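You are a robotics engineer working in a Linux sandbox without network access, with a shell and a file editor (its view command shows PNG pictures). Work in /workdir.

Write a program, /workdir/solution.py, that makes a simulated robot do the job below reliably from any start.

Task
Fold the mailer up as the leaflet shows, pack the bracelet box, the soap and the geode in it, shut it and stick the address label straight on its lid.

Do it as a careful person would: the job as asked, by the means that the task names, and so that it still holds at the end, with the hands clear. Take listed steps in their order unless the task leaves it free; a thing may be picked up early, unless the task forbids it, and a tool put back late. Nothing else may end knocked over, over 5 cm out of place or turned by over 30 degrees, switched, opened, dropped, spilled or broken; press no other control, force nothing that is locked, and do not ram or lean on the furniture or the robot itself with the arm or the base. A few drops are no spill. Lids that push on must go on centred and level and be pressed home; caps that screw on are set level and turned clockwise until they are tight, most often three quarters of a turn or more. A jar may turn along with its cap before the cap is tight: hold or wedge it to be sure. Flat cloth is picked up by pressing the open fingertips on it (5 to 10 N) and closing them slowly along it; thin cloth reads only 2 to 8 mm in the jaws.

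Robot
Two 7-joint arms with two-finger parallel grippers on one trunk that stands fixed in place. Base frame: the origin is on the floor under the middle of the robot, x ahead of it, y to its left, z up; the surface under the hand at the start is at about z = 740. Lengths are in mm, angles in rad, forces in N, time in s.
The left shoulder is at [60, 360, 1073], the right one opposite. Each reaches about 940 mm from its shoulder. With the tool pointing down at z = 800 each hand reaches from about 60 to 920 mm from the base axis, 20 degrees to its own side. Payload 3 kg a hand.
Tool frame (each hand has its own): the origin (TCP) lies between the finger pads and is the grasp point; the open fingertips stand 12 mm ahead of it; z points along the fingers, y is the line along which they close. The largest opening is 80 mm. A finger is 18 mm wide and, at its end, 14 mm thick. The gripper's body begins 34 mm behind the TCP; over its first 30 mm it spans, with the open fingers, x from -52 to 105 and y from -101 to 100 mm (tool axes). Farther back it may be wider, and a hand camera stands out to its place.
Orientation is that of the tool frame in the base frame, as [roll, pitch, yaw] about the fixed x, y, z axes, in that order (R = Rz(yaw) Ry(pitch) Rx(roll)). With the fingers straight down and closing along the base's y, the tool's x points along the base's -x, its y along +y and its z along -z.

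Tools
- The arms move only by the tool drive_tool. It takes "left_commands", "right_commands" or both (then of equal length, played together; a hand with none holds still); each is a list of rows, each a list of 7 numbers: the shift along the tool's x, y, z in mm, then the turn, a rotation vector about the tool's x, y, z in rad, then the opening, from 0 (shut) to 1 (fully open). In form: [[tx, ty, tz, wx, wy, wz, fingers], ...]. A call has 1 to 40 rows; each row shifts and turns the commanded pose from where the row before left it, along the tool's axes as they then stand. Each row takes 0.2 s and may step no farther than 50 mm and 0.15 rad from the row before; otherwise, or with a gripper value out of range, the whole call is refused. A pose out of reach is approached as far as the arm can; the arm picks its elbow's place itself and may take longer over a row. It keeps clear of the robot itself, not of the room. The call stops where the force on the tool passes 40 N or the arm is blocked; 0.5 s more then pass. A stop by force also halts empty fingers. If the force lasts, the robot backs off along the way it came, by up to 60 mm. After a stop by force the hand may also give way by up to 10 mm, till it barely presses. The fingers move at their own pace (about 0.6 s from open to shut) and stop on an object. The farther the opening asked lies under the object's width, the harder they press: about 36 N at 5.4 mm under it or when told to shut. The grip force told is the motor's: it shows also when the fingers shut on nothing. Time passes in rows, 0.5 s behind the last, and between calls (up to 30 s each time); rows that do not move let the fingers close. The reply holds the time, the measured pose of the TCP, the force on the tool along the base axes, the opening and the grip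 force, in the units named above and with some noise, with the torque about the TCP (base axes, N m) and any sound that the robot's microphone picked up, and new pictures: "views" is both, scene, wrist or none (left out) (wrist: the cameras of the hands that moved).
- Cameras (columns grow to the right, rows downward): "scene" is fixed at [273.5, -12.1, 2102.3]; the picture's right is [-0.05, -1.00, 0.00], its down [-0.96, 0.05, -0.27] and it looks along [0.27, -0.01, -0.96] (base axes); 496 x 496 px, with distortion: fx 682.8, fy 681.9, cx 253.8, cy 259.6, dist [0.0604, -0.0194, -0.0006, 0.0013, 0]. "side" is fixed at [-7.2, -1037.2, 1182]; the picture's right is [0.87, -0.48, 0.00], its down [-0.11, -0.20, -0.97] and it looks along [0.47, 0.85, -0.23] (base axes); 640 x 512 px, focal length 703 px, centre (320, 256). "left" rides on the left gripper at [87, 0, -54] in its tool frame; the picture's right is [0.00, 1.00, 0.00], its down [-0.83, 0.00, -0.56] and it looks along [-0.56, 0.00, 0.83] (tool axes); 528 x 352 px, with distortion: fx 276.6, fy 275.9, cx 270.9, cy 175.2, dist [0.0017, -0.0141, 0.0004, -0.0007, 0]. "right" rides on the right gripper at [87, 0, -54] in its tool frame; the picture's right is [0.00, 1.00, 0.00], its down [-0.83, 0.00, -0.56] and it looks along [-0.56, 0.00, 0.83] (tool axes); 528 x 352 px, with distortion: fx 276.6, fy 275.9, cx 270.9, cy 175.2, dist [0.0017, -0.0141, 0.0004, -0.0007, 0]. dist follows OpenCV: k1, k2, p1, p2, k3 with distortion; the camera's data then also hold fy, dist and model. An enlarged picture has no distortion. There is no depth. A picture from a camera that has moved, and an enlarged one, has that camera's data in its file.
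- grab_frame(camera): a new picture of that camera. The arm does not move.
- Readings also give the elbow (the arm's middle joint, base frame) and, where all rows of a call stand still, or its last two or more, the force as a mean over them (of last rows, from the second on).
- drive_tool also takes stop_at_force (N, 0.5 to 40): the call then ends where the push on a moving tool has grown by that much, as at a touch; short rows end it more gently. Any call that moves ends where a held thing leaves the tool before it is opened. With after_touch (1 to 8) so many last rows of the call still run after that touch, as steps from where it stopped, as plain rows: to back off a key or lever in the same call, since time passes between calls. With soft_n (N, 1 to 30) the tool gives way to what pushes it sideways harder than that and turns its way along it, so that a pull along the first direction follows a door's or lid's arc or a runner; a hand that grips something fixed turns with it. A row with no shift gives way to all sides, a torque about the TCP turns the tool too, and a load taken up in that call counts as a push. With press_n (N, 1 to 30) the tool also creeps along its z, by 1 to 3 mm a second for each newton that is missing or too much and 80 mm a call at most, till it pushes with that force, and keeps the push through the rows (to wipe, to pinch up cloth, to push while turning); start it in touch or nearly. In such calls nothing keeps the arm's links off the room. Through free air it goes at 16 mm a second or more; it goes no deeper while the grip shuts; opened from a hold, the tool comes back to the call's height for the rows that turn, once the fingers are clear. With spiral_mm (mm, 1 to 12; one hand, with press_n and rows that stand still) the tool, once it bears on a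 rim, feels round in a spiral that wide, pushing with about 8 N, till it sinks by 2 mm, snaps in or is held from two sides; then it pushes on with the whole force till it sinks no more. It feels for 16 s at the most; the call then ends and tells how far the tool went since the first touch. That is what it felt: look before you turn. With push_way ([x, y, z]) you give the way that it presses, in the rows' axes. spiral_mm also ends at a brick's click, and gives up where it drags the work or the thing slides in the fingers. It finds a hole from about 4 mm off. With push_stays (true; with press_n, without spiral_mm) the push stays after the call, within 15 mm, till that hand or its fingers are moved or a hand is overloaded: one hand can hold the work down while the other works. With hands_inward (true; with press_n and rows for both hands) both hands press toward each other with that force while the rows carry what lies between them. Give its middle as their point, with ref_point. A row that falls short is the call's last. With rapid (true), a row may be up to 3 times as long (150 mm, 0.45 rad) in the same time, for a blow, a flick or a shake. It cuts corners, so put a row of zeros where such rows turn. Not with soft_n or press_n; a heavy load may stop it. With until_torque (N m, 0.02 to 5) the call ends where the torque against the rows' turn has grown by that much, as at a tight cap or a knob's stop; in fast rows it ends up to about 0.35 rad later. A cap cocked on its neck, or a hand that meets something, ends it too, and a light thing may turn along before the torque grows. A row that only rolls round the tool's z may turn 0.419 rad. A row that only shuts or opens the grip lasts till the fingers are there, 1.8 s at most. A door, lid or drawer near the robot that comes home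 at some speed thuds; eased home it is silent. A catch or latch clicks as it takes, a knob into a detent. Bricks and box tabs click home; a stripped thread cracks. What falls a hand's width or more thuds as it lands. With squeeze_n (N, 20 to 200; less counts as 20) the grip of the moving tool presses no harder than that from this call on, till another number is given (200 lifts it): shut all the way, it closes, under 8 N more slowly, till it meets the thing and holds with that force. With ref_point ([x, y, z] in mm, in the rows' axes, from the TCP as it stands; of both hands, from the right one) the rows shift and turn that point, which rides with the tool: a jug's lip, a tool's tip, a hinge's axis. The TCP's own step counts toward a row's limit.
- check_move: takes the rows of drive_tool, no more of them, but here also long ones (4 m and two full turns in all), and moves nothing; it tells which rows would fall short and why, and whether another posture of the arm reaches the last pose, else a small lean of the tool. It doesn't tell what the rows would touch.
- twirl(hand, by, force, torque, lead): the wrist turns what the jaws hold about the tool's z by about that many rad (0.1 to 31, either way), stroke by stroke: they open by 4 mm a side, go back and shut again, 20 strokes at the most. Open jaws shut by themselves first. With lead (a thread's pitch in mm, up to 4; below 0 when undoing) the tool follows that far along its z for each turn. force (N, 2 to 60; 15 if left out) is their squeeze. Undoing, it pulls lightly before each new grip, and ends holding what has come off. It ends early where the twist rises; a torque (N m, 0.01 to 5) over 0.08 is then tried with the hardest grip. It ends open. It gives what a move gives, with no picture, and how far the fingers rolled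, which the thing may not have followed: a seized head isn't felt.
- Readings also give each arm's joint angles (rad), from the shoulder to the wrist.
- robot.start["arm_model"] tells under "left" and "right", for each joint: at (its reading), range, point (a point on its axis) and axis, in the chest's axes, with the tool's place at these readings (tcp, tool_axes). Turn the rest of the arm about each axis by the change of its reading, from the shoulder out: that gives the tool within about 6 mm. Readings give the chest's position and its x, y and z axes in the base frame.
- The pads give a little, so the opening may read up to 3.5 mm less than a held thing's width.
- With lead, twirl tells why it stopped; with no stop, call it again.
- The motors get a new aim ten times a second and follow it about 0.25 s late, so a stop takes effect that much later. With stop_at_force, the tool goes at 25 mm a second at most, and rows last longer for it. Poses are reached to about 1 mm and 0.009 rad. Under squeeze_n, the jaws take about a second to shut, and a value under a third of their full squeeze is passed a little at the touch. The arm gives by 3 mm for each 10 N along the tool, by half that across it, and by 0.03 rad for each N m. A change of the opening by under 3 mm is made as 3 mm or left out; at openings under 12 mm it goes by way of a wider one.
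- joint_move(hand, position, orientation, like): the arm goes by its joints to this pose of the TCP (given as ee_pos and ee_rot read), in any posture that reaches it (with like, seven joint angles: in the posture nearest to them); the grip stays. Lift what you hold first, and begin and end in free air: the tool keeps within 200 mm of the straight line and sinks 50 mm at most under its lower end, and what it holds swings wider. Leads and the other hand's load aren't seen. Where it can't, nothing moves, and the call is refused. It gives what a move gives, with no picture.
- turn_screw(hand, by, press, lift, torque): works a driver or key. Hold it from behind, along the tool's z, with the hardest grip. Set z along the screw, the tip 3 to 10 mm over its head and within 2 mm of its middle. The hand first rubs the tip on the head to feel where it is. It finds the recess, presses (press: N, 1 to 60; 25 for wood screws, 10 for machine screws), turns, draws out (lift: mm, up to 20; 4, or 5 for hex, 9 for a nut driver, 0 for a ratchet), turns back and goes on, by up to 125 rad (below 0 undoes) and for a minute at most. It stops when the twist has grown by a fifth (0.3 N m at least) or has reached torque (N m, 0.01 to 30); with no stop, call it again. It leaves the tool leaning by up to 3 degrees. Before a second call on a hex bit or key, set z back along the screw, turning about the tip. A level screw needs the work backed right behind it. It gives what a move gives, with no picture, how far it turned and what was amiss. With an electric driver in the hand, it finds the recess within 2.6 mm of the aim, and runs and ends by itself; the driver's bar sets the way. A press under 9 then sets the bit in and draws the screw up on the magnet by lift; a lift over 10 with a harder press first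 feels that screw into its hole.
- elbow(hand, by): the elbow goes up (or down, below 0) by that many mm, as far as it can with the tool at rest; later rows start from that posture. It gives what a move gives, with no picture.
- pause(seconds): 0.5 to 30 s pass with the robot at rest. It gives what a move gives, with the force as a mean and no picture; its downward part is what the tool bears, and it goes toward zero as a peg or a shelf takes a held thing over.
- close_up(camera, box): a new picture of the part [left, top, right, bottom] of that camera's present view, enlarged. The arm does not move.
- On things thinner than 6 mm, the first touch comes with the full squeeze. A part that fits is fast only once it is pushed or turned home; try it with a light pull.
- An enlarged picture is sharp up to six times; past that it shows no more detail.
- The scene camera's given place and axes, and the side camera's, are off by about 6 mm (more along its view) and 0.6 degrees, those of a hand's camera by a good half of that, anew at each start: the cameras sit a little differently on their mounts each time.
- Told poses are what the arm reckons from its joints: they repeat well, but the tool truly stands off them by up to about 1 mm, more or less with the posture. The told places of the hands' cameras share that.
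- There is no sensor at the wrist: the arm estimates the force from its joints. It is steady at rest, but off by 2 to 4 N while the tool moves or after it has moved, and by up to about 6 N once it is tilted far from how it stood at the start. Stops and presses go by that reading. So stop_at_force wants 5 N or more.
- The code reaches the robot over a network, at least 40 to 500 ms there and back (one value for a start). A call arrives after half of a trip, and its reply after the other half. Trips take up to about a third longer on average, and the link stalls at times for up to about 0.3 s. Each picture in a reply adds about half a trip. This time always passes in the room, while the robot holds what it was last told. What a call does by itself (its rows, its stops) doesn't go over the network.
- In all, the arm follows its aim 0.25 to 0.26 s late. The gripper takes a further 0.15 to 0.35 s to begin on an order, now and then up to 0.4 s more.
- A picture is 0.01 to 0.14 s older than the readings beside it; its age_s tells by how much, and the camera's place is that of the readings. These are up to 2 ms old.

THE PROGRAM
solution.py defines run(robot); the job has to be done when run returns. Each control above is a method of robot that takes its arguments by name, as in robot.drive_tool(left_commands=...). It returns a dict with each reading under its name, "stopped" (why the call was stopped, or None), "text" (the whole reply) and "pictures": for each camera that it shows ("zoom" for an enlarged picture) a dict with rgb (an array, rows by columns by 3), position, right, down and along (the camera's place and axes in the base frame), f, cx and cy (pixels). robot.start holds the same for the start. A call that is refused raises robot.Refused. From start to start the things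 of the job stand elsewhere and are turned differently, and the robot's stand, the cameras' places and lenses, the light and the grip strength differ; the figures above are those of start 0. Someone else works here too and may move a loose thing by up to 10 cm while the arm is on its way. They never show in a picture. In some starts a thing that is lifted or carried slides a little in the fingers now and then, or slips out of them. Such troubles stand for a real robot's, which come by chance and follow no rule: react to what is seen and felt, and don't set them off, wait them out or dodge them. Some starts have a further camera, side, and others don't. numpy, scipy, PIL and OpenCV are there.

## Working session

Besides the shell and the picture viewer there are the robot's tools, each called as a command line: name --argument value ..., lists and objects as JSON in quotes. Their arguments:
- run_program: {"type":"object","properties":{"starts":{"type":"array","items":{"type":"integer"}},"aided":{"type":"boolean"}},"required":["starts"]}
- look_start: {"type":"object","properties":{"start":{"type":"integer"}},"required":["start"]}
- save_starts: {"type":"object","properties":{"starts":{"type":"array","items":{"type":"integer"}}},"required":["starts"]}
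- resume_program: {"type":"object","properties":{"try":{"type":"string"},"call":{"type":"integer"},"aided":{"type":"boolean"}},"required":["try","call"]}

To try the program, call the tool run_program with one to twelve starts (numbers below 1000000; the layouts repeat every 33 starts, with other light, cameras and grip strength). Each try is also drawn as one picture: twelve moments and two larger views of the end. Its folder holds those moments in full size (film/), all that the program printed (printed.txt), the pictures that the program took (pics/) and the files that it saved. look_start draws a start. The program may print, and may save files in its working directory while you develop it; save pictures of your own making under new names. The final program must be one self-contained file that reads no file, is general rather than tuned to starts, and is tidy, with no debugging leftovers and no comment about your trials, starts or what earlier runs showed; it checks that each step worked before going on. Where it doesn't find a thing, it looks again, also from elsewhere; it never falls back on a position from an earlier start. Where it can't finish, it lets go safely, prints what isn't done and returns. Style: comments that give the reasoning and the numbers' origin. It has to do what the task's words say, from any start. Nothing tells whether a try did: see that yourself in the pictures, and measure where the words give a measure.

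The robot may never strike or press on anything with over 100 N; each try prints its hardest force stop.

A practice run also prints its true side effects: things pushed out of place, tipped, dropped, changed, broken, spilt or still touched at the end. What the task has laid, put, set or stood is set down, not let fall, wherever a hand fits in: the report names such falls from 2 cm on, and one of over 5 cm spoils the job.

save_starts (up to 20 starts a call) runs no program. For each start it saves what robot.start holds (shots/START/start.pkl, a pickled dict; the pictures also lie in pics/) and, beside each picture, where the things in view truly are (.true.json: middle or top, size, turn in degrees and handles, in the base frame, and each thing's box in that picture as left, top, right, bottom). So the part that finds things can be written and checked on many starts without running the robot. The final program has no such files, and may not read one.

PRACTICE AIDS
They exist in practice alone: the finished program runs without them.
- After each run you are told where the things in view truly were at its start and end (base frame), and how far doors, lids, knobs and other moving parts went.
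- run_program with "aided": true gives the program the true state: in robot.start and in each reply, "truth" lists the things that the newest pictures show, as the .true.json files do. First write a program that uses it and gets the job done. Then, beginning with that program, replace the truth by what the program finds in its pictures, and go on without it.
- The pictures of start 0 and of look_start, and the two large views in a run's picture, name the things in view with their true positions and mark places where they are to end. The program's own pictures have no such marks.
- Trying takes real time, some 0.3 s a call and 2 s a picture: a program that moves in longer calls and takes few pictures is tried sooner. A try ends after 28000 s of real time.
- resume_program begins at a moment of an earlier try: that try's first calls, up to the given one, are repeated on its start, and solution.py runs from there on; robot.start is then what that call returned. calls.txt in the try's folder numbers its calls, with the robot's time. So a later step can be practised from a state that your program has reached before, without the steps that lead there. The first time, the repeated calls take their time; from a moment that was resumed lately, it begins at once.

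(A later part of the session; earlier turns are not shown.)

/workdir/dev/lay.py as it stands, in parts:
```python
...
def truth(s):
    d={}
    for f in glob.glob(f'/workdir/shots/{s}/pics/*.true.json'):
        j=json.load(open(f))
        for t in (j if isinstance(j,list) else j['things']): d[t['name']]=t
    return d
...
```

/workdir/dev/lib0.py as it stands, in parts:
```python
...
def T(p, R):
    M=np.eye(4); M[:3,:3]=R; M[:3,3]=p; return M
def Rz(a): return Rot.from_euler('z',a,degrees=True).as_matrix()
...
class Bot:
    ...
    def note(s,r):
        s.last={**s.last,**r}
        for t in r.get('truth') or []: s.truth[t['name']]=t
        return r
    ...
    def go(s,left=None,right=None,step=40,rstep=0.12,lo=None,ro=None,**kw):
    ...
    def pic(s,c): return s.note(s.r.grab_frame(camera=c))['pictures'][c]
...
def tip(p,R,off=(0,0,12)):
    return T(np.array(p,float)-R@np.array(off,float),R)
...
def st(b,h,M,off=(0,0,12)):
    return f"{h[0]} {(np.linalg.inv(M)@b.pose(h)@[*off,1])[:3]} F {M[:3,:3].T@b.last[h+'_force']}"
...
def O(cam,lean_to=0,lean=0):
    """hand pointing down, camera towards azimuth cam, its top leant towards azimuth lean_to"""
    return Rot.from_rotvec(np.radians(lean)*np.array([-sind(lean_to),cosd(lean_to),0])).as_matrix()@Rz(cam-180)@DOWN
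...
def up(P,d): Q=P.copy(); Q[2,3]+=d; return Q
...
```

resume_program --try "053_start17" --call 445 --aided true

```text
start 17: the program ran to its end; ended at 715 s after 42 calls; force stops 0; side effects: none; picture: runs/057_start17/film.png
truly, at the start (base frame, mm): mailer middle [602.0, 39.0, 741.0], turned -107.0 degrees; bracelet box middle [584.0, 470.0, 749.0], turned 92.0 degrees; mailer inside top [606.0, 38.0, 743.0], turned -107.0 degrees; soap middle [590.0, 311.0, 749.0], turned 177.0 degrees; geode middle [851.0, 270.0, 749.0], turned -89.0 degrees; address label middle [752.0, -299.0, 815.0], turned -84.0 degrees; mailer right front ear middle [490.0, -45.0, 741.0], turned to -0.0 degrees (shut 90.0, open 0.0); mailer right wall top middle [556.0, -109.0, 741.0], turned to 0.0 degrees (shut 90.0, open 0.0); mailer right outer wall middle [565.0, -78.0, 741.0], turned to -0.0 degrees (shut 90.0, open 0.0); mailer right inner wall middle [546.0, -139.0, 741.0], turned to 0.0 degrees (shut 90.0, open 0.0); mailer front wall middle [523.0, 64.0, 741.0], turned to 0.0 degrees (shut 90.0, open 0.0); mailer right back ear middle [646.0, -94.0, 741.0], turned to 0.0 degrees (shut 90.0, open 0.0); mailer left front ear middle [558.0, 172.0, 741.0], turned to -0.0 degrees (shut 90.0, open 0.0); mailer left inner wall middle [658.0, 217.0, 741.0], turned to 0.0 degrees (shut 90.0, open 0.0); candle cup middle [572.0, 656.0, 754.0], turned 90.0 degrees; mailer left wall top middle [648.0, 187.0, 741.0], turned to 0.0 degrees (shut 90.0, open 0.0)
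truly, at the end (base frame, mm): mailer middle [584.0, 44.0, 741.0], turned -91.0 degrees; bracelet box middle [588.0, 76.0, 752.0], turned 89.0 degrees; soap middle [699.0, 430.0, 749.0], turned 177.0 degrees; geode middle [712.0, 171.0, 749.0], turned 35.0 degrees; address label middle [752.0, -299.0, 815.0], turned -84.0 degrees; mailer lid middle [584.0, 44.0, 798.0], turned to 90.4 degrees (shut 90.0, open 0.0); mailer tuck flap middle [533.0, 45.0, 771.0], turned to 90.0 degrees (shut 90.0, open 0.0); mailer front wall middle [530.0, 45.0, 770.0], turned to 89.4 degrees (shut 90.0, open 0.0); mailer left wall top middle [586.0, 135.0, 799.0], turned to 93.0 degrees (shut 90.0, open 0.0); mailer left outer wall middle [586.0, 138.0, 771.0], turned to 89.5 degrees (shut 90.0, open 0.0); mailer left lid wing middle [586.0, 127.0, 777.0], turned to 88.9 degrees (shut 90.0, open 0.0); mailer left inner wall middle [586.0, 131.0, 771.0], turned to 86.2 degrees (shut 90.0, open 0.0); mailer right lid wing middle [583.0, -38.0, 777.0], turned to 89.6 degrees (shut 90.0, open 0.0); mailer back wall middle [637.0, 43.0, 771.0], turned to 91.1 degrees (shut 90.0, open 0.0); mailer right inner wall middle [582.0, -42.0, 771.0], turned to 86.6 degrees (shut 90.0, open 0.0); mailer right outer wall middle [582.0, -49.0, 771.0], turned to 89.5 degrees (shut 90.0, open 0.0)
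truly, parts that move: mailer right front ear turns from 90 (shut) to 0 (open) degrees: -0 at the start, -0 to -0 on the way, -0 at the end; mailer right wall top turns from 90 (shut) to 0 (open) degrees: 0 at the start, 0 to 92.7 on the way, 92.7 at the end; mailer right outer wall turns from 90 (shut) to 0 (open) degrees: -0 at the start, -0 to 89.5 on the way, 89.5 at the end; mailer right inner wall turns from 90 (shut) to 0 (open) degrees: 0 at the start, 0 to 86.6 on the way, 86.6 at the end; mailer front wall turns from 90 (shut) to 0 (open) degrees: 0 at the start, 0 to 89.9 on the way, 89.4 at the end; mailer right back ear turns from 90 (shut) to 0 (open) degrees: 0 at the start, 0 to 0 on the way, 0 at the end; mailer left front ear turns from 90 (shut) to 0 (open) degrees: -0 at the start, -0 to 89.5 on the way, 89.5 at the end; mailer left inner wall turns from 90 (shut) to 0 (open) degrees: 0 at the start, 0 to 86.2 on the way, 86.2 at the end
touch r [  0.2  31.6 163.3] F [ 1.7 -0.5  8.2] 80.1 L=-13 tuck=93 rw=90 lw=89 [583 44 741 -91]
35 r [  0.2 -79.  119.4] F [ 0.7 -2.1  1.7] 79.8 L=54 tuck=90 rw=90 lw=89 [582 45 741 -91]
rest r [  0.1 -33.2 167.4] F [ 0.7 -2.6 -0.8] 79.8 L=30 tuck=90 rw=90 lw=89 [584 45 741 -91]
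again r [  0.  -19.9 117.7] F [-0.4 -1.4  0.8] 45.1 L=40 tuck=92 rw=90 lw=89 [578 45 741 -91]
42 r [  0.5 -18.9 111.6] F [-0.7 -2.3  2.9] 35.3 L=46 tuck=106 rw=90 lw=89 [582 46 741 -91]
17 r [  0.2 -31.3  75.8] F [ 1.5 -2.2 -0.3] 31.1 L=72 tuck=110 rw=90 lw=89 [586 45 741 -91]
unlean r [  0.1 -35.7  74. ] F [-1.5 -2.1  2.6] 30.4 L=81 tuck=98 rw=90 lw=89 [584 45 741 -91]
3 r [  0.1 -35.9  68.4] F [ 0.9 -2.6  3.6] 29.7 L=86 tuck=94 rw=90 lw=89 [584 45 741 -91]
0 r [  0.1 -36.2  63.5] F [-0.5 -1.4  2.7] 30.1 L=90 tuck=90 rw=90 lw=89 [584 45 741 -91]
-3 r [ -0.2 -36.   61.8] F [ 1.1 -2.9  6.8] 29.7 L=91 tuck=90 rw=90 lw=89 [584 45 741 -91]
-6 r [ -0.1 -35.5  61. ] F [ 2.5 -2.5 11.8] 29.4 L=92 tuck=90 rw=90 lw=89 [584 45 741 -91]
let go r [  0.6 -36.7 105.8] F [ 0.6 -1.3 -1.9] 30.4 L=90 tuck=90 rw=90 lw=89 [584 44 741 -91]
```

```bash
cd /workdir; tail -1 runs/057_start17/calls.txt
cat > dev/e22.py <<'E'
def exp(robot):
    b=Bot(robot); b.open=dict(left=0,right=.38); b.nofeed=1; M=b.M=T([584,44,740],Rz(-91))
    Lb=T([752,-299,815],Rz(6))
    def rep(t,F=Lb,z=(134,170,394,350)):
        b.note(robot.close_up(camera='left',box=list(z))); l=b.truth['address label']
        print(t,st(b,'right',F),b.last['right_opening'],b.last['right_grip_force'],(np.linalg.inv(F)@[*l['centre'],1])[:3],l['size'],l['yaw'],l['tilt'],l['foot_top_z'])
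    G=lambda x,z: Lb@tip([x,0,z],O(-90,180,55))
    b.go(left=up(b.cmd['left'],120),right=up(b.cmd['right'],100))
    b.go(right=[Lb@tip([-120,0,120],O(-90)),G(-70,70),G(-50,10)],ro=24,left=[M@tip([-100,50,220],O(180,180,55)),M@tip([0,110,200],O(180,180,55)),Lb@tip([-15,130,80],O(90,90,55))])
    b.go(left=Lb@tip([-15,80,12],O(90,90,55)),step=20); rep('before')
    b.go(right=G(-11,3),step=6); rep('at')
    b.go(right=G(-11,3),ro=0,squeeze_n=20); rep('shut')
    b.go(right=G(-13,10),step=3); rep('up10'); b.go(right=G(-18,20),step=3); rep('up20'); b.go(right=G(-25,40),step=5); rep('up40')
    b.pic('right')
E
cat dev/lib0.py dev/e22.py > solution.py
```

```text
487 714.6 s grab_frame
```

```bash
cd /workdir; ls; cat dev/lib0.py
```

```text
dev
pics
runs
shots
solution.py
start0
import numpy as np, time, os, sys
from scipy.spatial.transform import Rotation as Rot
np.set_printoptions(precision=1, suppress=True, linewidth=200)
def T(p, R):
    M=np.eye(4); M[:3,:3]=R; M[:3,3]=p; return M
def Rz(a): return Rot.from_euler('z',a,degrees=True).as_matrix()
def Ry(a): return Rot.from_euler('y',a,degrees=True).as_matrix()
def Rx(a): return Rot.from_euler('x',a,degrees=True).as_matrix()
DOWN=np.diag([-1.,1,-1])
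class Bot:
    def __init__(s, robot):
        s.r=robot; s.last=robot.start
        s.open={h:robot.start[h+'_opening']/80 for h in ('left','right')}
        s.truth={}
        s.cmd={h:s.pose(h) for h in ('left','right')}
        s.note(robot.start)
    def note(s,r):
        s.last={**s.last,**r}
        for t in r.get('truth') or []: s.truth[t['name']]=t
        return r
    def pose(s,h):
        return T(s.last[h+'_ee_pos'], Rot.from_euler('xyz',s.last[h+'_ee_rot']).as_matrix())
    def rows(s,A,B,n,o):
        out=[]; rv=Rot.from_matrix(A[:3,:3].T@B[:3,:3]).as_rotvec()/n
        d=(B[:3,3]-A[:3,3])/n; R=A[:3,:3]
        for i in range(n):
            out.append([*map(float,R.T@d),*map(float,rv),float(np.clip(o,0,1))]); R=R@Rot.from_rotvec(rv).as_matrix()
        return out
    def go(s,left=None,right=None,step=40,rstep=0.12,lo=None,ro=None,**kw):
        paths={h:(p if isinstance(p,list) else [p]) for h,p in (('left',left),('right',right)) if p is not None}
        if lo is not None: s.open['left']=lo/80
        if ro is not None: s.open['right']=ro/80
        cur={h:s.cmd[h] for h in paths}; rows={h:[] for h in paths}
        for i in range(max(len(p) for p in paths.values())):
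            n=1; nxt={h:p[min(i,len(p)-1)] for h,p in paths.items()}
            for h in paths:
                n=max(n,int(np.ceil(np.linalg.norm(nxt[h][:3,3]-cur[h][:3,3])/step)),int(np.ceil(Rot.from_matrix(cur[h][:3,:3].T@nxt[h][:3,:3]).magnitude()/rstep)))
            for h in paths: rows[h]+=s.rows(cur[h],nxt[h],n,s.open[h])
            cur=nxt
        N=len(next(iter(rows.values())))
        for k in range(0,N,40):
            r=s.note(s.r.drive_tool(**{h+'_commands':rows[h][k:k+40] for h in rows},**kw))
            if r['stopped']: print('STOP',r['stopped'][:70]); break
        extra=[l for l in r['text'].split('\n') if not l.startswith(('stops so far','time','left_','right_','chest','left joints','right joints'))]
        if extra and not r['stopped']: print('TXT',' / '.join(extra)[:300])
        for h in paths: s.cmd[h]=s.pose(h) if r['stopped'] or 'press_n' in kw else cur[h]
        return r
    def pic(s,c): return s.note(s.r.grab_frame(camera=c))['pictures'][c]
    def zoom(s,c,box): return s.note(s.r.close_up(camera=c,box=[float(b) for b in box]))['pictures']['zoom']
< truncated lines 139-152 >
...)
    c=project(pic,P)
    return b.zoom(cam,[c[0]-half,c[1]-half,c[0]+half,c[1]+half])
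def ori(z,x):
    z=np.array(z,float); z/=np.linalg.norm(z); x=np.array(x,float); x-=z*(x@z); x/=np.linalg.norm(x)
    return np.c_[x,np.cross(z,x),z]
def tip(p,R,off=(0,0,12)):
    return T(np.array(p,float)-R@np.array(off,float),R)
sind=lambda a:np.sin(np.radians(a)); cosd=lambda a:np.cos(np.radians(a))
M0=T([581,-15,740],Rz(-92.15))
def snap(b,P,half=70,cam='side'):
    zoom_at(b,cam,P,half); b.angles()
def ang(b,*names):
    d={t['name'][7:]:t['now'] for t in b.last.get('truth') or [] if 'now' in t}
    m=[(t['centre'],t['yaw'],t.get('tilt')) for t in b.last.get('truth') or [] if t['name']=='mailer']
    return ' '.join(f"{n}={d.get(n)}" for n in names)+f' {m}'
def st(b,h,M,off=(0,0,12)):
    return f"{h[0]} {(np.linalg.inv(M)@b.pose(h)@[*off,1])[:3]} F {M[:3,:3].T@b.last[h+'_force']}"
def truthM(b):
    t=b.truth['mailer']; return T([*t['centre'][:2],740],Rz(t['yaw']))
SH={'outer wall':'o','wall top':'t','inner wall':'i','front wall':'F','back wall':'B','front ear':'fe','back ear':'be','lid wing':'w','lid':'L','left ':'l','right ':'r'}
def look(b,P=None,half=130,cam='scene'):
    zoom_at(b,cam,P if P is not None else b.truth['mailer']['centre'],half)
    d=[]
    for t in b.last.get('truth') or []:
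        if 'now' in t:
            n=t['name'][7:]
            for k,v in SH.items(): n=n.replace(k,v)
            if abs(t['now'])>0.4: d.append(f"{n}={t['now']:.0f}")
    m=[(t['centre'],t['yaw'],t.get('tilt')) for t in b.last.get('truth') or [] if t['name']=='mailer']
    return ' '.join(sorted(d))+f' {m}'
def O(cam,lean_to=0,lean=0):
    """hand pointing down, camera towards azimuth cam, its top leant towards azimuth lean_to"""
    return Rot.from_rotvec(np.radians(lean)*np.array([-sind(lean_to),cosd(lean_to),0])).as_matrix()@Rz(cam-180)@DOWN
def low(p,R,o=0):
    """pose whose lowest fingertip edge (x side) is at height p[2], tip centre over p[:2]"""
    return tip([p[0],p[1],p[2]+max(0,7*abs(R[2,0])+0*R[2,2]-1)+(o/2+14)*abs(R[2,1])],R)
def lead(p,R,d,o=80):
    """pose with the outer bottom edge of the finger that faces direction d at p"""
    return tip(p,R,(0,np.sign(R[:,1]@np.array(d,float))*(o/2+14),12))
def chain(L,K,g,F):
    a=np.zeros(len(L))
    for _ in range(300):
        c=np.cumsum(a); m=np.cumsum((np.array(L)*np.sin(c+np.radians(g)))[::-1])[::-1]*F
        a+=0.3*(m/np.array(K)-a)
    c=np.cumsum(a); return np.degrees(a),L@np.cos(c),L@np.sin(c)
def via(b,h,P,z=900):
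    """waypoints: up, across, down"""
    A=b.cmd[h].copy(); B=P.copy(); A[2,3]=max(A[2,3],z); B[2,3]=max(B[2,3],z); return [A,B,P]
def up(P,d): Q=P.copy(); Q[2,3]+=d; return Q
def azim(R): return np.degrees(np.arctan2(R[1,0],R[0,0]))
def arc(h,s,L,a,d=0,pre=0):
    """(coordinate,z) of the point on a flap's outer face d short of its edge; hinge at h, flap towards s"""
    if a<90: return h+s*(L*cosd(a)+1.5*sind(a)-pre), max(0.6,1.5+L*sind(a)-1.5*cosd(a)-d)
    return h+s*((L-d)*cosd(a)+1.5*sind(a)-pre), 1.5+(L-d)*sind(a)-1.5*cosd(a)
itp=lambda a,*k: float(np.interp(a,k[0::2],k[1::2]))
def sync(b):
    for h in ('left','right'): b.cmd[h]=b.pose(h)
def hinges(b,cams=('scene',)):
    d={}; m=''
    for c in cams:
        for t in b.note(b.r.grab_frame(camera=c)).get('truth') or []:
            if 'now' in t:
                n=t['name'][7:]
                for k,v in SH.items(): n=n.replace(k,v)
                d[n.replace(' flap','')]=t['now']
            if t['name']=='mailer': m=f"[{t['centre'][0]:.0f},{t['centre'][1]:.0f},{t['centre'][2]:.0f} y{t['yaw']:.0f} t{t['tilt']}]"
    b.ang=d
    return ' '.join(f'{n}={v:.0f}' for n,v in sorted(d.items()) if abs(v)>1.4 or n in 'BL')+' '+m
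def land(b,dz=(20,12,7),**P):
    b.go(**{h:[up(p,d) for d in dz] for h,p in P.items()},step=25); b.go(**P,step=1.5)
def shift_good(b,c,az,to,h='left'):
    P=tip([c[0],c[1],744],O(az)); Q=tip([to[0],to[1],744.5],O(az))
    b.go(**{h:up(P,100)},lo=80); land(b,**{h:P}); b.go(**{h:P},lo=0,squeeze_n=20); print('grip',b.last[h+'_opening'],b.last[h+'_grip_force'])
    b.go(**{h:[up(P,60),up(Q,60)]}); land(b,**{h:Q}); b.go(**{h:Q},lo=80); b.go(**{h:up(Q,100)})
def earpose(s,t,a,R,z=33,r=33,gap=0):
    h=np.array([s*90,t*(54+.14*z)]); d=np.array([s*cosd(a),-t*sind(a)]); n=np.array([s*sind(a),t*cosd(a)])
    sup=9*abs(n@R[:2,0])+14*abs(n@R[:2,1])
    return tip([*(h+r*d+(1.5+sup+gap)*n),z],R)
HAND={1:'right',-1:'left'}
def earp(s,t,a,extra=0):
    if t>0: cam,lt,lean,z,g=[itp(a,0,k[0],45,k[1],90,k[2],135,k[3]) for k in ((-45,-60,-75,-90),(-25,-30,-50,-70),(40,38,25,25),(34,34,30,22),(21,16,16,15))]
    else: cam,lt,lean,z,g=-90,0,12,itp(a,0,33,135,30),itp(a,0,15,45,17,90,16,135,15)
    if s<0: cam,lt=180-cam,180-lt
    d=np.array([s*cosd(a),-t*sind(a)]); n=np.array([s*sind(a),t*cosd(a)])
    return tip([*(np.array([s*90,t*(54+z*.14)])+38*d+(g+extra)*n),z],O(cam,lt,lean))
def mv(P,d): Q=P.copy(); Q[:3,3]+=d; return Q
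def _cloud(o):
    B=[([0,0,-50],(21,97,15)),([0,0,-85],(27,101,20)),([92,0,-67],(17,13,17)),([-40,0,-73],(12,15,19)),([0,0,-180],(47,47,65)),([0,o/2+7,2],(9,7,10)),([0,-o/2-7,2],(9,7,10))]
    return np.vstack([np.stack(np.meshgrid(*[np.linspace(-a,a,int(a/8)+2) for a in h]),-1).reshape(-1,3)+c for c,h in B])
FEED=T([812,-305,777],Rz(-84))
def feed(P,o=0):
    p=_cloud(o)@P[:3,:3].T+P[:3,3]; q=np.abs((p-FEED[:3,3])@FEED[:3,:3])-[60,59,38]
    return (np.linalg.norm(np.maximum(q,0),axis=1)+np.minimum(q.max(1),0)).min()
_go=Bot.go
def _go2(s,left=None,right=None,**kw):
    for p in (right if isinstance(right,list) else [right] if right is not None else []):
        if feed(p)<4 and not getattr(s,'nofeed',0): print('FEEDER',feed(p),p[:3,3]); raise Halt()
    r=_go(s,left,right,**kw)
    for _ in range(3):
        if r['stopped'] and 'held thing' in r['stopped']: r=_go(s,*[p[-1] if isinstance(p,list) else p for p in (left,right)],**kw)
    if r['stopped'] and 'stop_at_force' not in kw: s.say('halt'); print(hinges(s,('scene','left','right'))); raise Halt()
    return r
Bot.go=_go2
class Halt(Exception): pass
def run(robot):
    try: exp(robot)
    except Halt: pass
def mkrep(b,keys):
    def rep(t,h='right',M=None,c=None):
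        b.ang={}; hinges(b,c or ('scene',h)); m=b.truth['mailer']
        print(t,st(b,h,M if M is not None else b.M),b.last[h+'_opening'],*[f'{k}={b.ang[k]:.0f}' for k in keys.split() if k in b.ang],'[%.0f %.0f %.0f %.0f]'%(*m['centre'],m['yaw']))
    return rep
def resync(b,d=25):
    b.go(left=up(b.cmd['left'],d),right=up(b.cmd['right'],d),step=10); sync(b)
def Pr(M,s,u,z,lean=0,op=80,v=0):
    return M@lead([s*u,v,z],O(-90,90-90*s,lean),[-s,0,0],op)
def sides_lift(b,M,rep):
    def both(ps,o,**kw): return b.go(right=[Pr(M,1,*p,op=o) for p in ps],left=[Pr(M,-1,*p,op=o) for p in ps],lo=o,ro=o,**kw)
    A=lambda a,pre,dz=0:(93+(120.2-pre)*cosd(a)+.9*sind(a),1.5+(120.2-pre)*sind(a)-.9*cosd(a)+dz)
    both([A(0,-8,100),A(0,-8,20),A(0,-8,8)],80,step=25); both([A(0,-8)],80,step=1.5); both([A(0,3)],80,step=2)
    both([A(a,3) for a in (2,5,9,14,19)],80); rep('lift1'); b.r.pause(seconds=1)
    both([A(a,3) for a in (14,9)]+[A(6,-8),(222,8)],80,step=15); both([(222,.6)],80,step=1.5); rep('down'); both([(211,.6)],80,step=2)
    A=lambda a:(93+itp(a,2,118,15,116.5,40,117,90,118)*cosd(a)+1.5*sind(a),118*sind(a)-itp(a,2,3.5,40,4,70,9))
    both([A(a) for a in (4,7,11,15,20,25,30,36,42,48,54,61,68,75,82,89)],80); rep('lift2')
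    both([(85,108,8),(75,105,15),(66,98,20),(60,88,20),(59,78,20)],80,step=10); rep('over'); both([(65,70,20)],80,step=5); rep('hold')
def side_finish(b,M,s,rep,v=-10):
    h=HAND[s]; o=h[0]+'o'
    for op,u,z,lean in ((62,64,68,22),(45,62,66,24),(30,58,63,24),(28,54,52,12)): b.go(**{h:Pr(M,s,u,z,lean,op,v),o:op},step=5)
    rep('narrow',h); b.go(**{h:[Pr(M,s,54,40,0,28,v),Pr(M,s,54,20,0,28,v)]},step=4); rep('down',h)
    Q=lambda u,z: M@tip([s*u,v,z],O(-90))
    b.go(**{h:Q(87,20),o:17},step=2); b.go(**{h:Q(89.5,20),o:0},step=2,squeeze_n=40); rep('squeezed',h)
def side_press(b,M,s,rep,v=-10):
    h=HAND[s]; o=h[0]+'o'; Q=lambda u,z: M@tip([s*u,v,z],O(-90))
    b.go(**{h:Q(89.5,20),o:30}); b.go(**{h:Q(89.5,80)}); rep('let go',h)
    Q=lambda z: M@tip([s*88,0,z],O(-90,-90,8))
    b.go(**{h:Q(76),o:0}); b.go(**{h:Q(66)},step=3); b.go(**{h:Q(50)},step=1.5); rep('pressed',h)
    b.go(**{h:[Q(66),Q(110)]})
def sides(b,M,rep):
    b.go(left=[Pr(M,-1,*p) for p in ((62,90,20),(80,112,15),(130,115,10),(200,120,0))],step=15); rep('L off')
    Fp=lambda v,z: M@lead([-50,v,z],O(180),[0,1,0],80)
    b.go(left=[Fp(-85,140),Fp(-85,40)],step=25); b.go(left=Fp(-55,40),step=8); b.go(left=[Fp(-75,40),Fp(-85,140)],step=15); rep('tapped')
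    Wp=lambda a,u=-55,r=185: M@tip([u,54+r*cosd(a),r*sind(a)],O(180,180,55))
    b.go(left=[M@tip([-200,0,190],O(180,180,55)),Wp(40,-160),Wp(40)],lo=0)
    b.go(left=[Wp(a) for a in (48,56,64,72,79,85)],step=12); rep('B',c=('scene','left','right'))
    side_finish(b,M,1,rep)
    b.go(left=[Wp(70),Wp(70,-160),M@tip([-230,0,150],O(-90))],lo=80,step=25)
    side_press(b,M,1,rep)
    M=b.M=truthM(b); G=lambda z: M@tip([62,-57,z],O(0))
    b.go(right=G(110),ro=44,left=Pr(M,-1,170,90)); b.go(right=G(36),step=25); b.go(right=G(36),ro=0,squeeze_n=60); rep('held','left')
    b.go(left=[Pr(M,-1,*p) for p in ((150,85,5),(130,93,10),(110,98,15),(90,99,20),(72,95,20),(60,86,20),(59,78,20),(62,70,20))],step=12); rep('over','left')
    side_finish(b,M,-1,rep); side_press(b,M,-1,rep)
    b.go(right=G(36),ro=40); b.go(right=G(130))
    b.go(right=M@tip([230,-30,150],O(-90)),left=M@tip([-230,-30,150],O(-90))); rep('done')
def flap(o,t,i,d,lean):
    """lead edge of a finger leaning `lean` that overlaps the side flap's tip by d"""
    e=lambda a:np.array([cosd(a),sind(a)]); th=o+t+i
    return np.array([93,1.5])+58*e(o)+7*e(o+t)+55.2*e(th)+1.5*e(th-90)-d*e(max(th,90-lean))
def lift2(b,M,rep,top=75):
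    def both(ps,o=80,**kw): return b.go(right=[Pr(M,1,*p,op=o) for p in ps],left=[Pr(M,-1,*p,op=o) for p in ps],lo=o,ro=o,**kw)
    A=lambda a,pre,dz=0:(93+(120.2-pre)*cosd(a)+.9*sind(a),1.5+(120.2-pre)*sind(a)-.9*cosd(a)+dz)
    both([A(0,-8,100),A(0,-8,20),A(0,-8,8)],step=25); both([A(0,-8)],step=1.5); both([A(0,3)],step=2)
    both([A(a,3) for a in (2,5,9,14,19)]); rep('lift1'); b.r.pause(seconds=1)
    both([A(a,3) for a in (14,9)]+[A(6,-8),(222,8)],step=15); both([(222,.6)],step=1.5); both([(211,.6)],step=2)
    A=lambda a:(93+itp(a,2,118,15,116.5,40,117,90,118)*cosd(a)+1.5*sind(a),118*sind(a)-itp(a,2,3.5,40,4,70,4.5))
    both([A(a) for a in (4,7,11,15,20,25,30,36,42,48,54,61,68,75,82,89) if a<=top]); rep('lift2'); b.r.pause(seconds=3)
    both([A(a) for a in (65,55,45,38)]+[(215,62),(225,120)],step=15); rep('rest')
def one_side(b,M,s,rep,v=-14,first=False):
    h,k=HAND[s],HAND[-s]; ho,ko=h[0]+'o',k[0]+'o'
    G=lambda z: M@tip([-s*70,-54,z],O(90+90*s))
    P=lambda u,z,lean=20,op=80: Pr(M,s,u,z,lean,op,v)
    Wp=lambda a,u=55,r=130: M@tip([-s*u,54+r*cosd(a),59+r*sind(a)],O(90+90*s,90+90*s,55))
    b.go(**{k:[G(130),G(75)],ko:50,h:P(220,110,10),ho:80}); b.go(**{k:G(36)},step=20); b.go(**{k:G(36),ko:0},squeeze_n=60); b.go(**{k:G(33)},step=2); rep('held',k)
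    b.go(**{h:[P(215,50,15),P(*flap(28,8,3,18,15),15)]},step=20)
    b.go(**{h:[P(*flap(*p,20)) for p in [(35,10,4,18),(45,13,5,18),(53,16,6,18),(60,18,6,18),(68,20,7,17),(75,22,7,17),(83,24,8,16),(90,26,8,16),(91,33,10,15),(91,42,13,15)]]},step=12); rep('over',h)
    if first:
        b.go(**{k:G(35),ko:40}); b.go(**{k:G(130)}); rep('alone',h)
        b.go(**{k:[M@tip([-s*200,0,190],O(90+90*s,90+90*s,55)),Wp(20,170,140),Wp(20,55,140)],ko:0})
        b.go(**{k:[Wp(a,r=itp(a,30,140,80,130)) for a in np.arange(30,79,6)]},step=12); rep('B',h,c=('scene','left','right'))
    b.go(**{h:[P(*flap(*p,20)) for p in [(91,47,16,14),(91,53,20,14)]]},step=12)
    for op in (60,48,38): b.go(**{h:P(48,70,24,op),ho:op},step=5)
    rep('narrow',h); b.go(**{h:[P(45,55,12,38),P(44,40,0,38),P(44,20,0,38)]},step=4); rep('down',h)
    Q=lambda u,z: M@tip([s*u,v,z],O(-90))
    b.go(**{h:Q(83,20),ho:26},step=2); b.go(**{h:Q(87,20),ho:17},step=2); b.go(**{h:Q(89.5,20),ho:0},step=2,squeeze_n=40); rep('squeezed',h)
    if first: b.go(**{k:[Wp(58),Wp(58,170),M@tip([-s*250,0,150],O(-90))],ko:80},step=25)
    side_press(b,M,s,rep,v)
    if not first: b.go(**{k:G(35),ko:40}); b.go(**{k:[G(130),M@tip([-s*230,-30,150],O(-90))],h:P(220,130,0)})
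    else: b.go(**{h:P(220,130,0)})
def pack(b,M,name,u,floor,rep):
    t=b.truth[name]; az=t['yaw']+(90 if t['size'][0]<t['size'][1] else 0); az=(az-90)%180+90; w=min(t['size'][:2])
    P=tip([*t['centre'][:2],749],O(az)); z=max(17.5,floor+9.5); Q=M@tip([u,2,z],O(-90))
    b.go(left=via(b,'left',up(P,60),990),lo=80); land(b,left=P); b.go(left=P,lo=0,squeeze_n=20); g=b.last['left_opening']; print(name,t['size'],t['yaw'],'grip',g,b.last['left_grip_force'],b.last['left_force'])
    b.go(left=via(b,'left',up(Q,100),1000)); print('  carried',b.last['left_opening'],b.last['left_force']); b.go(left=up(Q,8),step=20); b.go(left=Q,step=3); b.go(left=Q,lo=g+9); b.go(left=up(Q,110),step=25)
    b.go(left=M@tip([-200,-30,150],O(-90))); hinges(b); t=b.truth[name]; print('  at',(np.linalg.inv(M)@[*t['centre'],1])[:3],t['yaw'],t['tilt'])
def knee(phi,r=51.3):
    """distance from lid hinge to the tuck point r, and angle of that chord ahead of the lid"""
    x,y=104+r*cosd(phi),r*sind(phi); return np.hypot(x,y),np.degrees(np.arctan2(y,x))
def wingp(s,w,extra=0,lam=88):
    g=itp(w,0,15.5,30,14,60,9,90,3,120,9,150,14)+extra; r=itp(w,0,34,30,36,90,38,150,41)
    d=np.array([cosd(w),-sind(w)]); n=np.array([sind(w),cosd(w)]); p=np.array([81.3,54+65*cosd(lam)])+r*d+g*n
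    return tip([s*p[0],p[1],122],O(90-90*s,90-90*s,70))
def wing(b,M,s,rep,lam0):
    h,k=HAND[s],HAND[-s]
    H=lambda lam,d: M@tip([0,54+105.5*cosd(lam),59+105.5*sind(lam)+d],O(-90))
    W=lambda w,e=0: M@wingp(s,w,e)
    b.go(**{k:[H(lam0,75),H(lam0,12)],k[0]+'o':80},step=30); b.go(**{k:H(lam0,-2)},step=2); rep('touch',k)
    b.go(**{k:[H(a,-3) for a in np.linspace(lam0,88,5)]},step=8); b.go(**{k:H(88,-9)},step=2); rep('hold',k)
    b.go(**{h:[mv(W(0,15),M[:3,0]*s*70),W(0,15),W(0)],h[0]+'o':0})
    for A in ((10,20,30,45),(60,75,90),(105,120,135),(145,153)):
        b.go(**{h:[W(a) for a in A]}); rep(A[-1],h)
    b.r.pause(seconds=5); b.go(**{h:[W(a) for a in (140,120,100,80)]+[mv(W(80),M[:3,0]*s*70)]},step=20); rep('rest',h)
    b.go(**{k:H(88,0)},step=4); b.go(**{k:H(88,75)}); rep('free',h)
def nose(lam,phi,op=None,lean=None):
    """gripper whose fingertips touch the lid's top 70 from its hinge and the tuck 33 from its crease"""
    e=lambda a:np.array([-cosd(a),sind(a)]); Bp=np.array([54,59])+75*e(lam)+1.5*e(lam+90)
    Ap=np.array([54,59])+104*e(lam)+22*e(lam-phi)+1.5*e(lam-phi+90); d=Bp-Ap
    op=np.linalg.norm(d) if op is None else op; lean=np.degrees(np.arctan2(d[1],d[0])) if lean is None else lean
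    c=Bp-op/2*np.array([cosd(lean),sind(lean)])
    return tip([0,*c],O(0,-90,lean)),op
```

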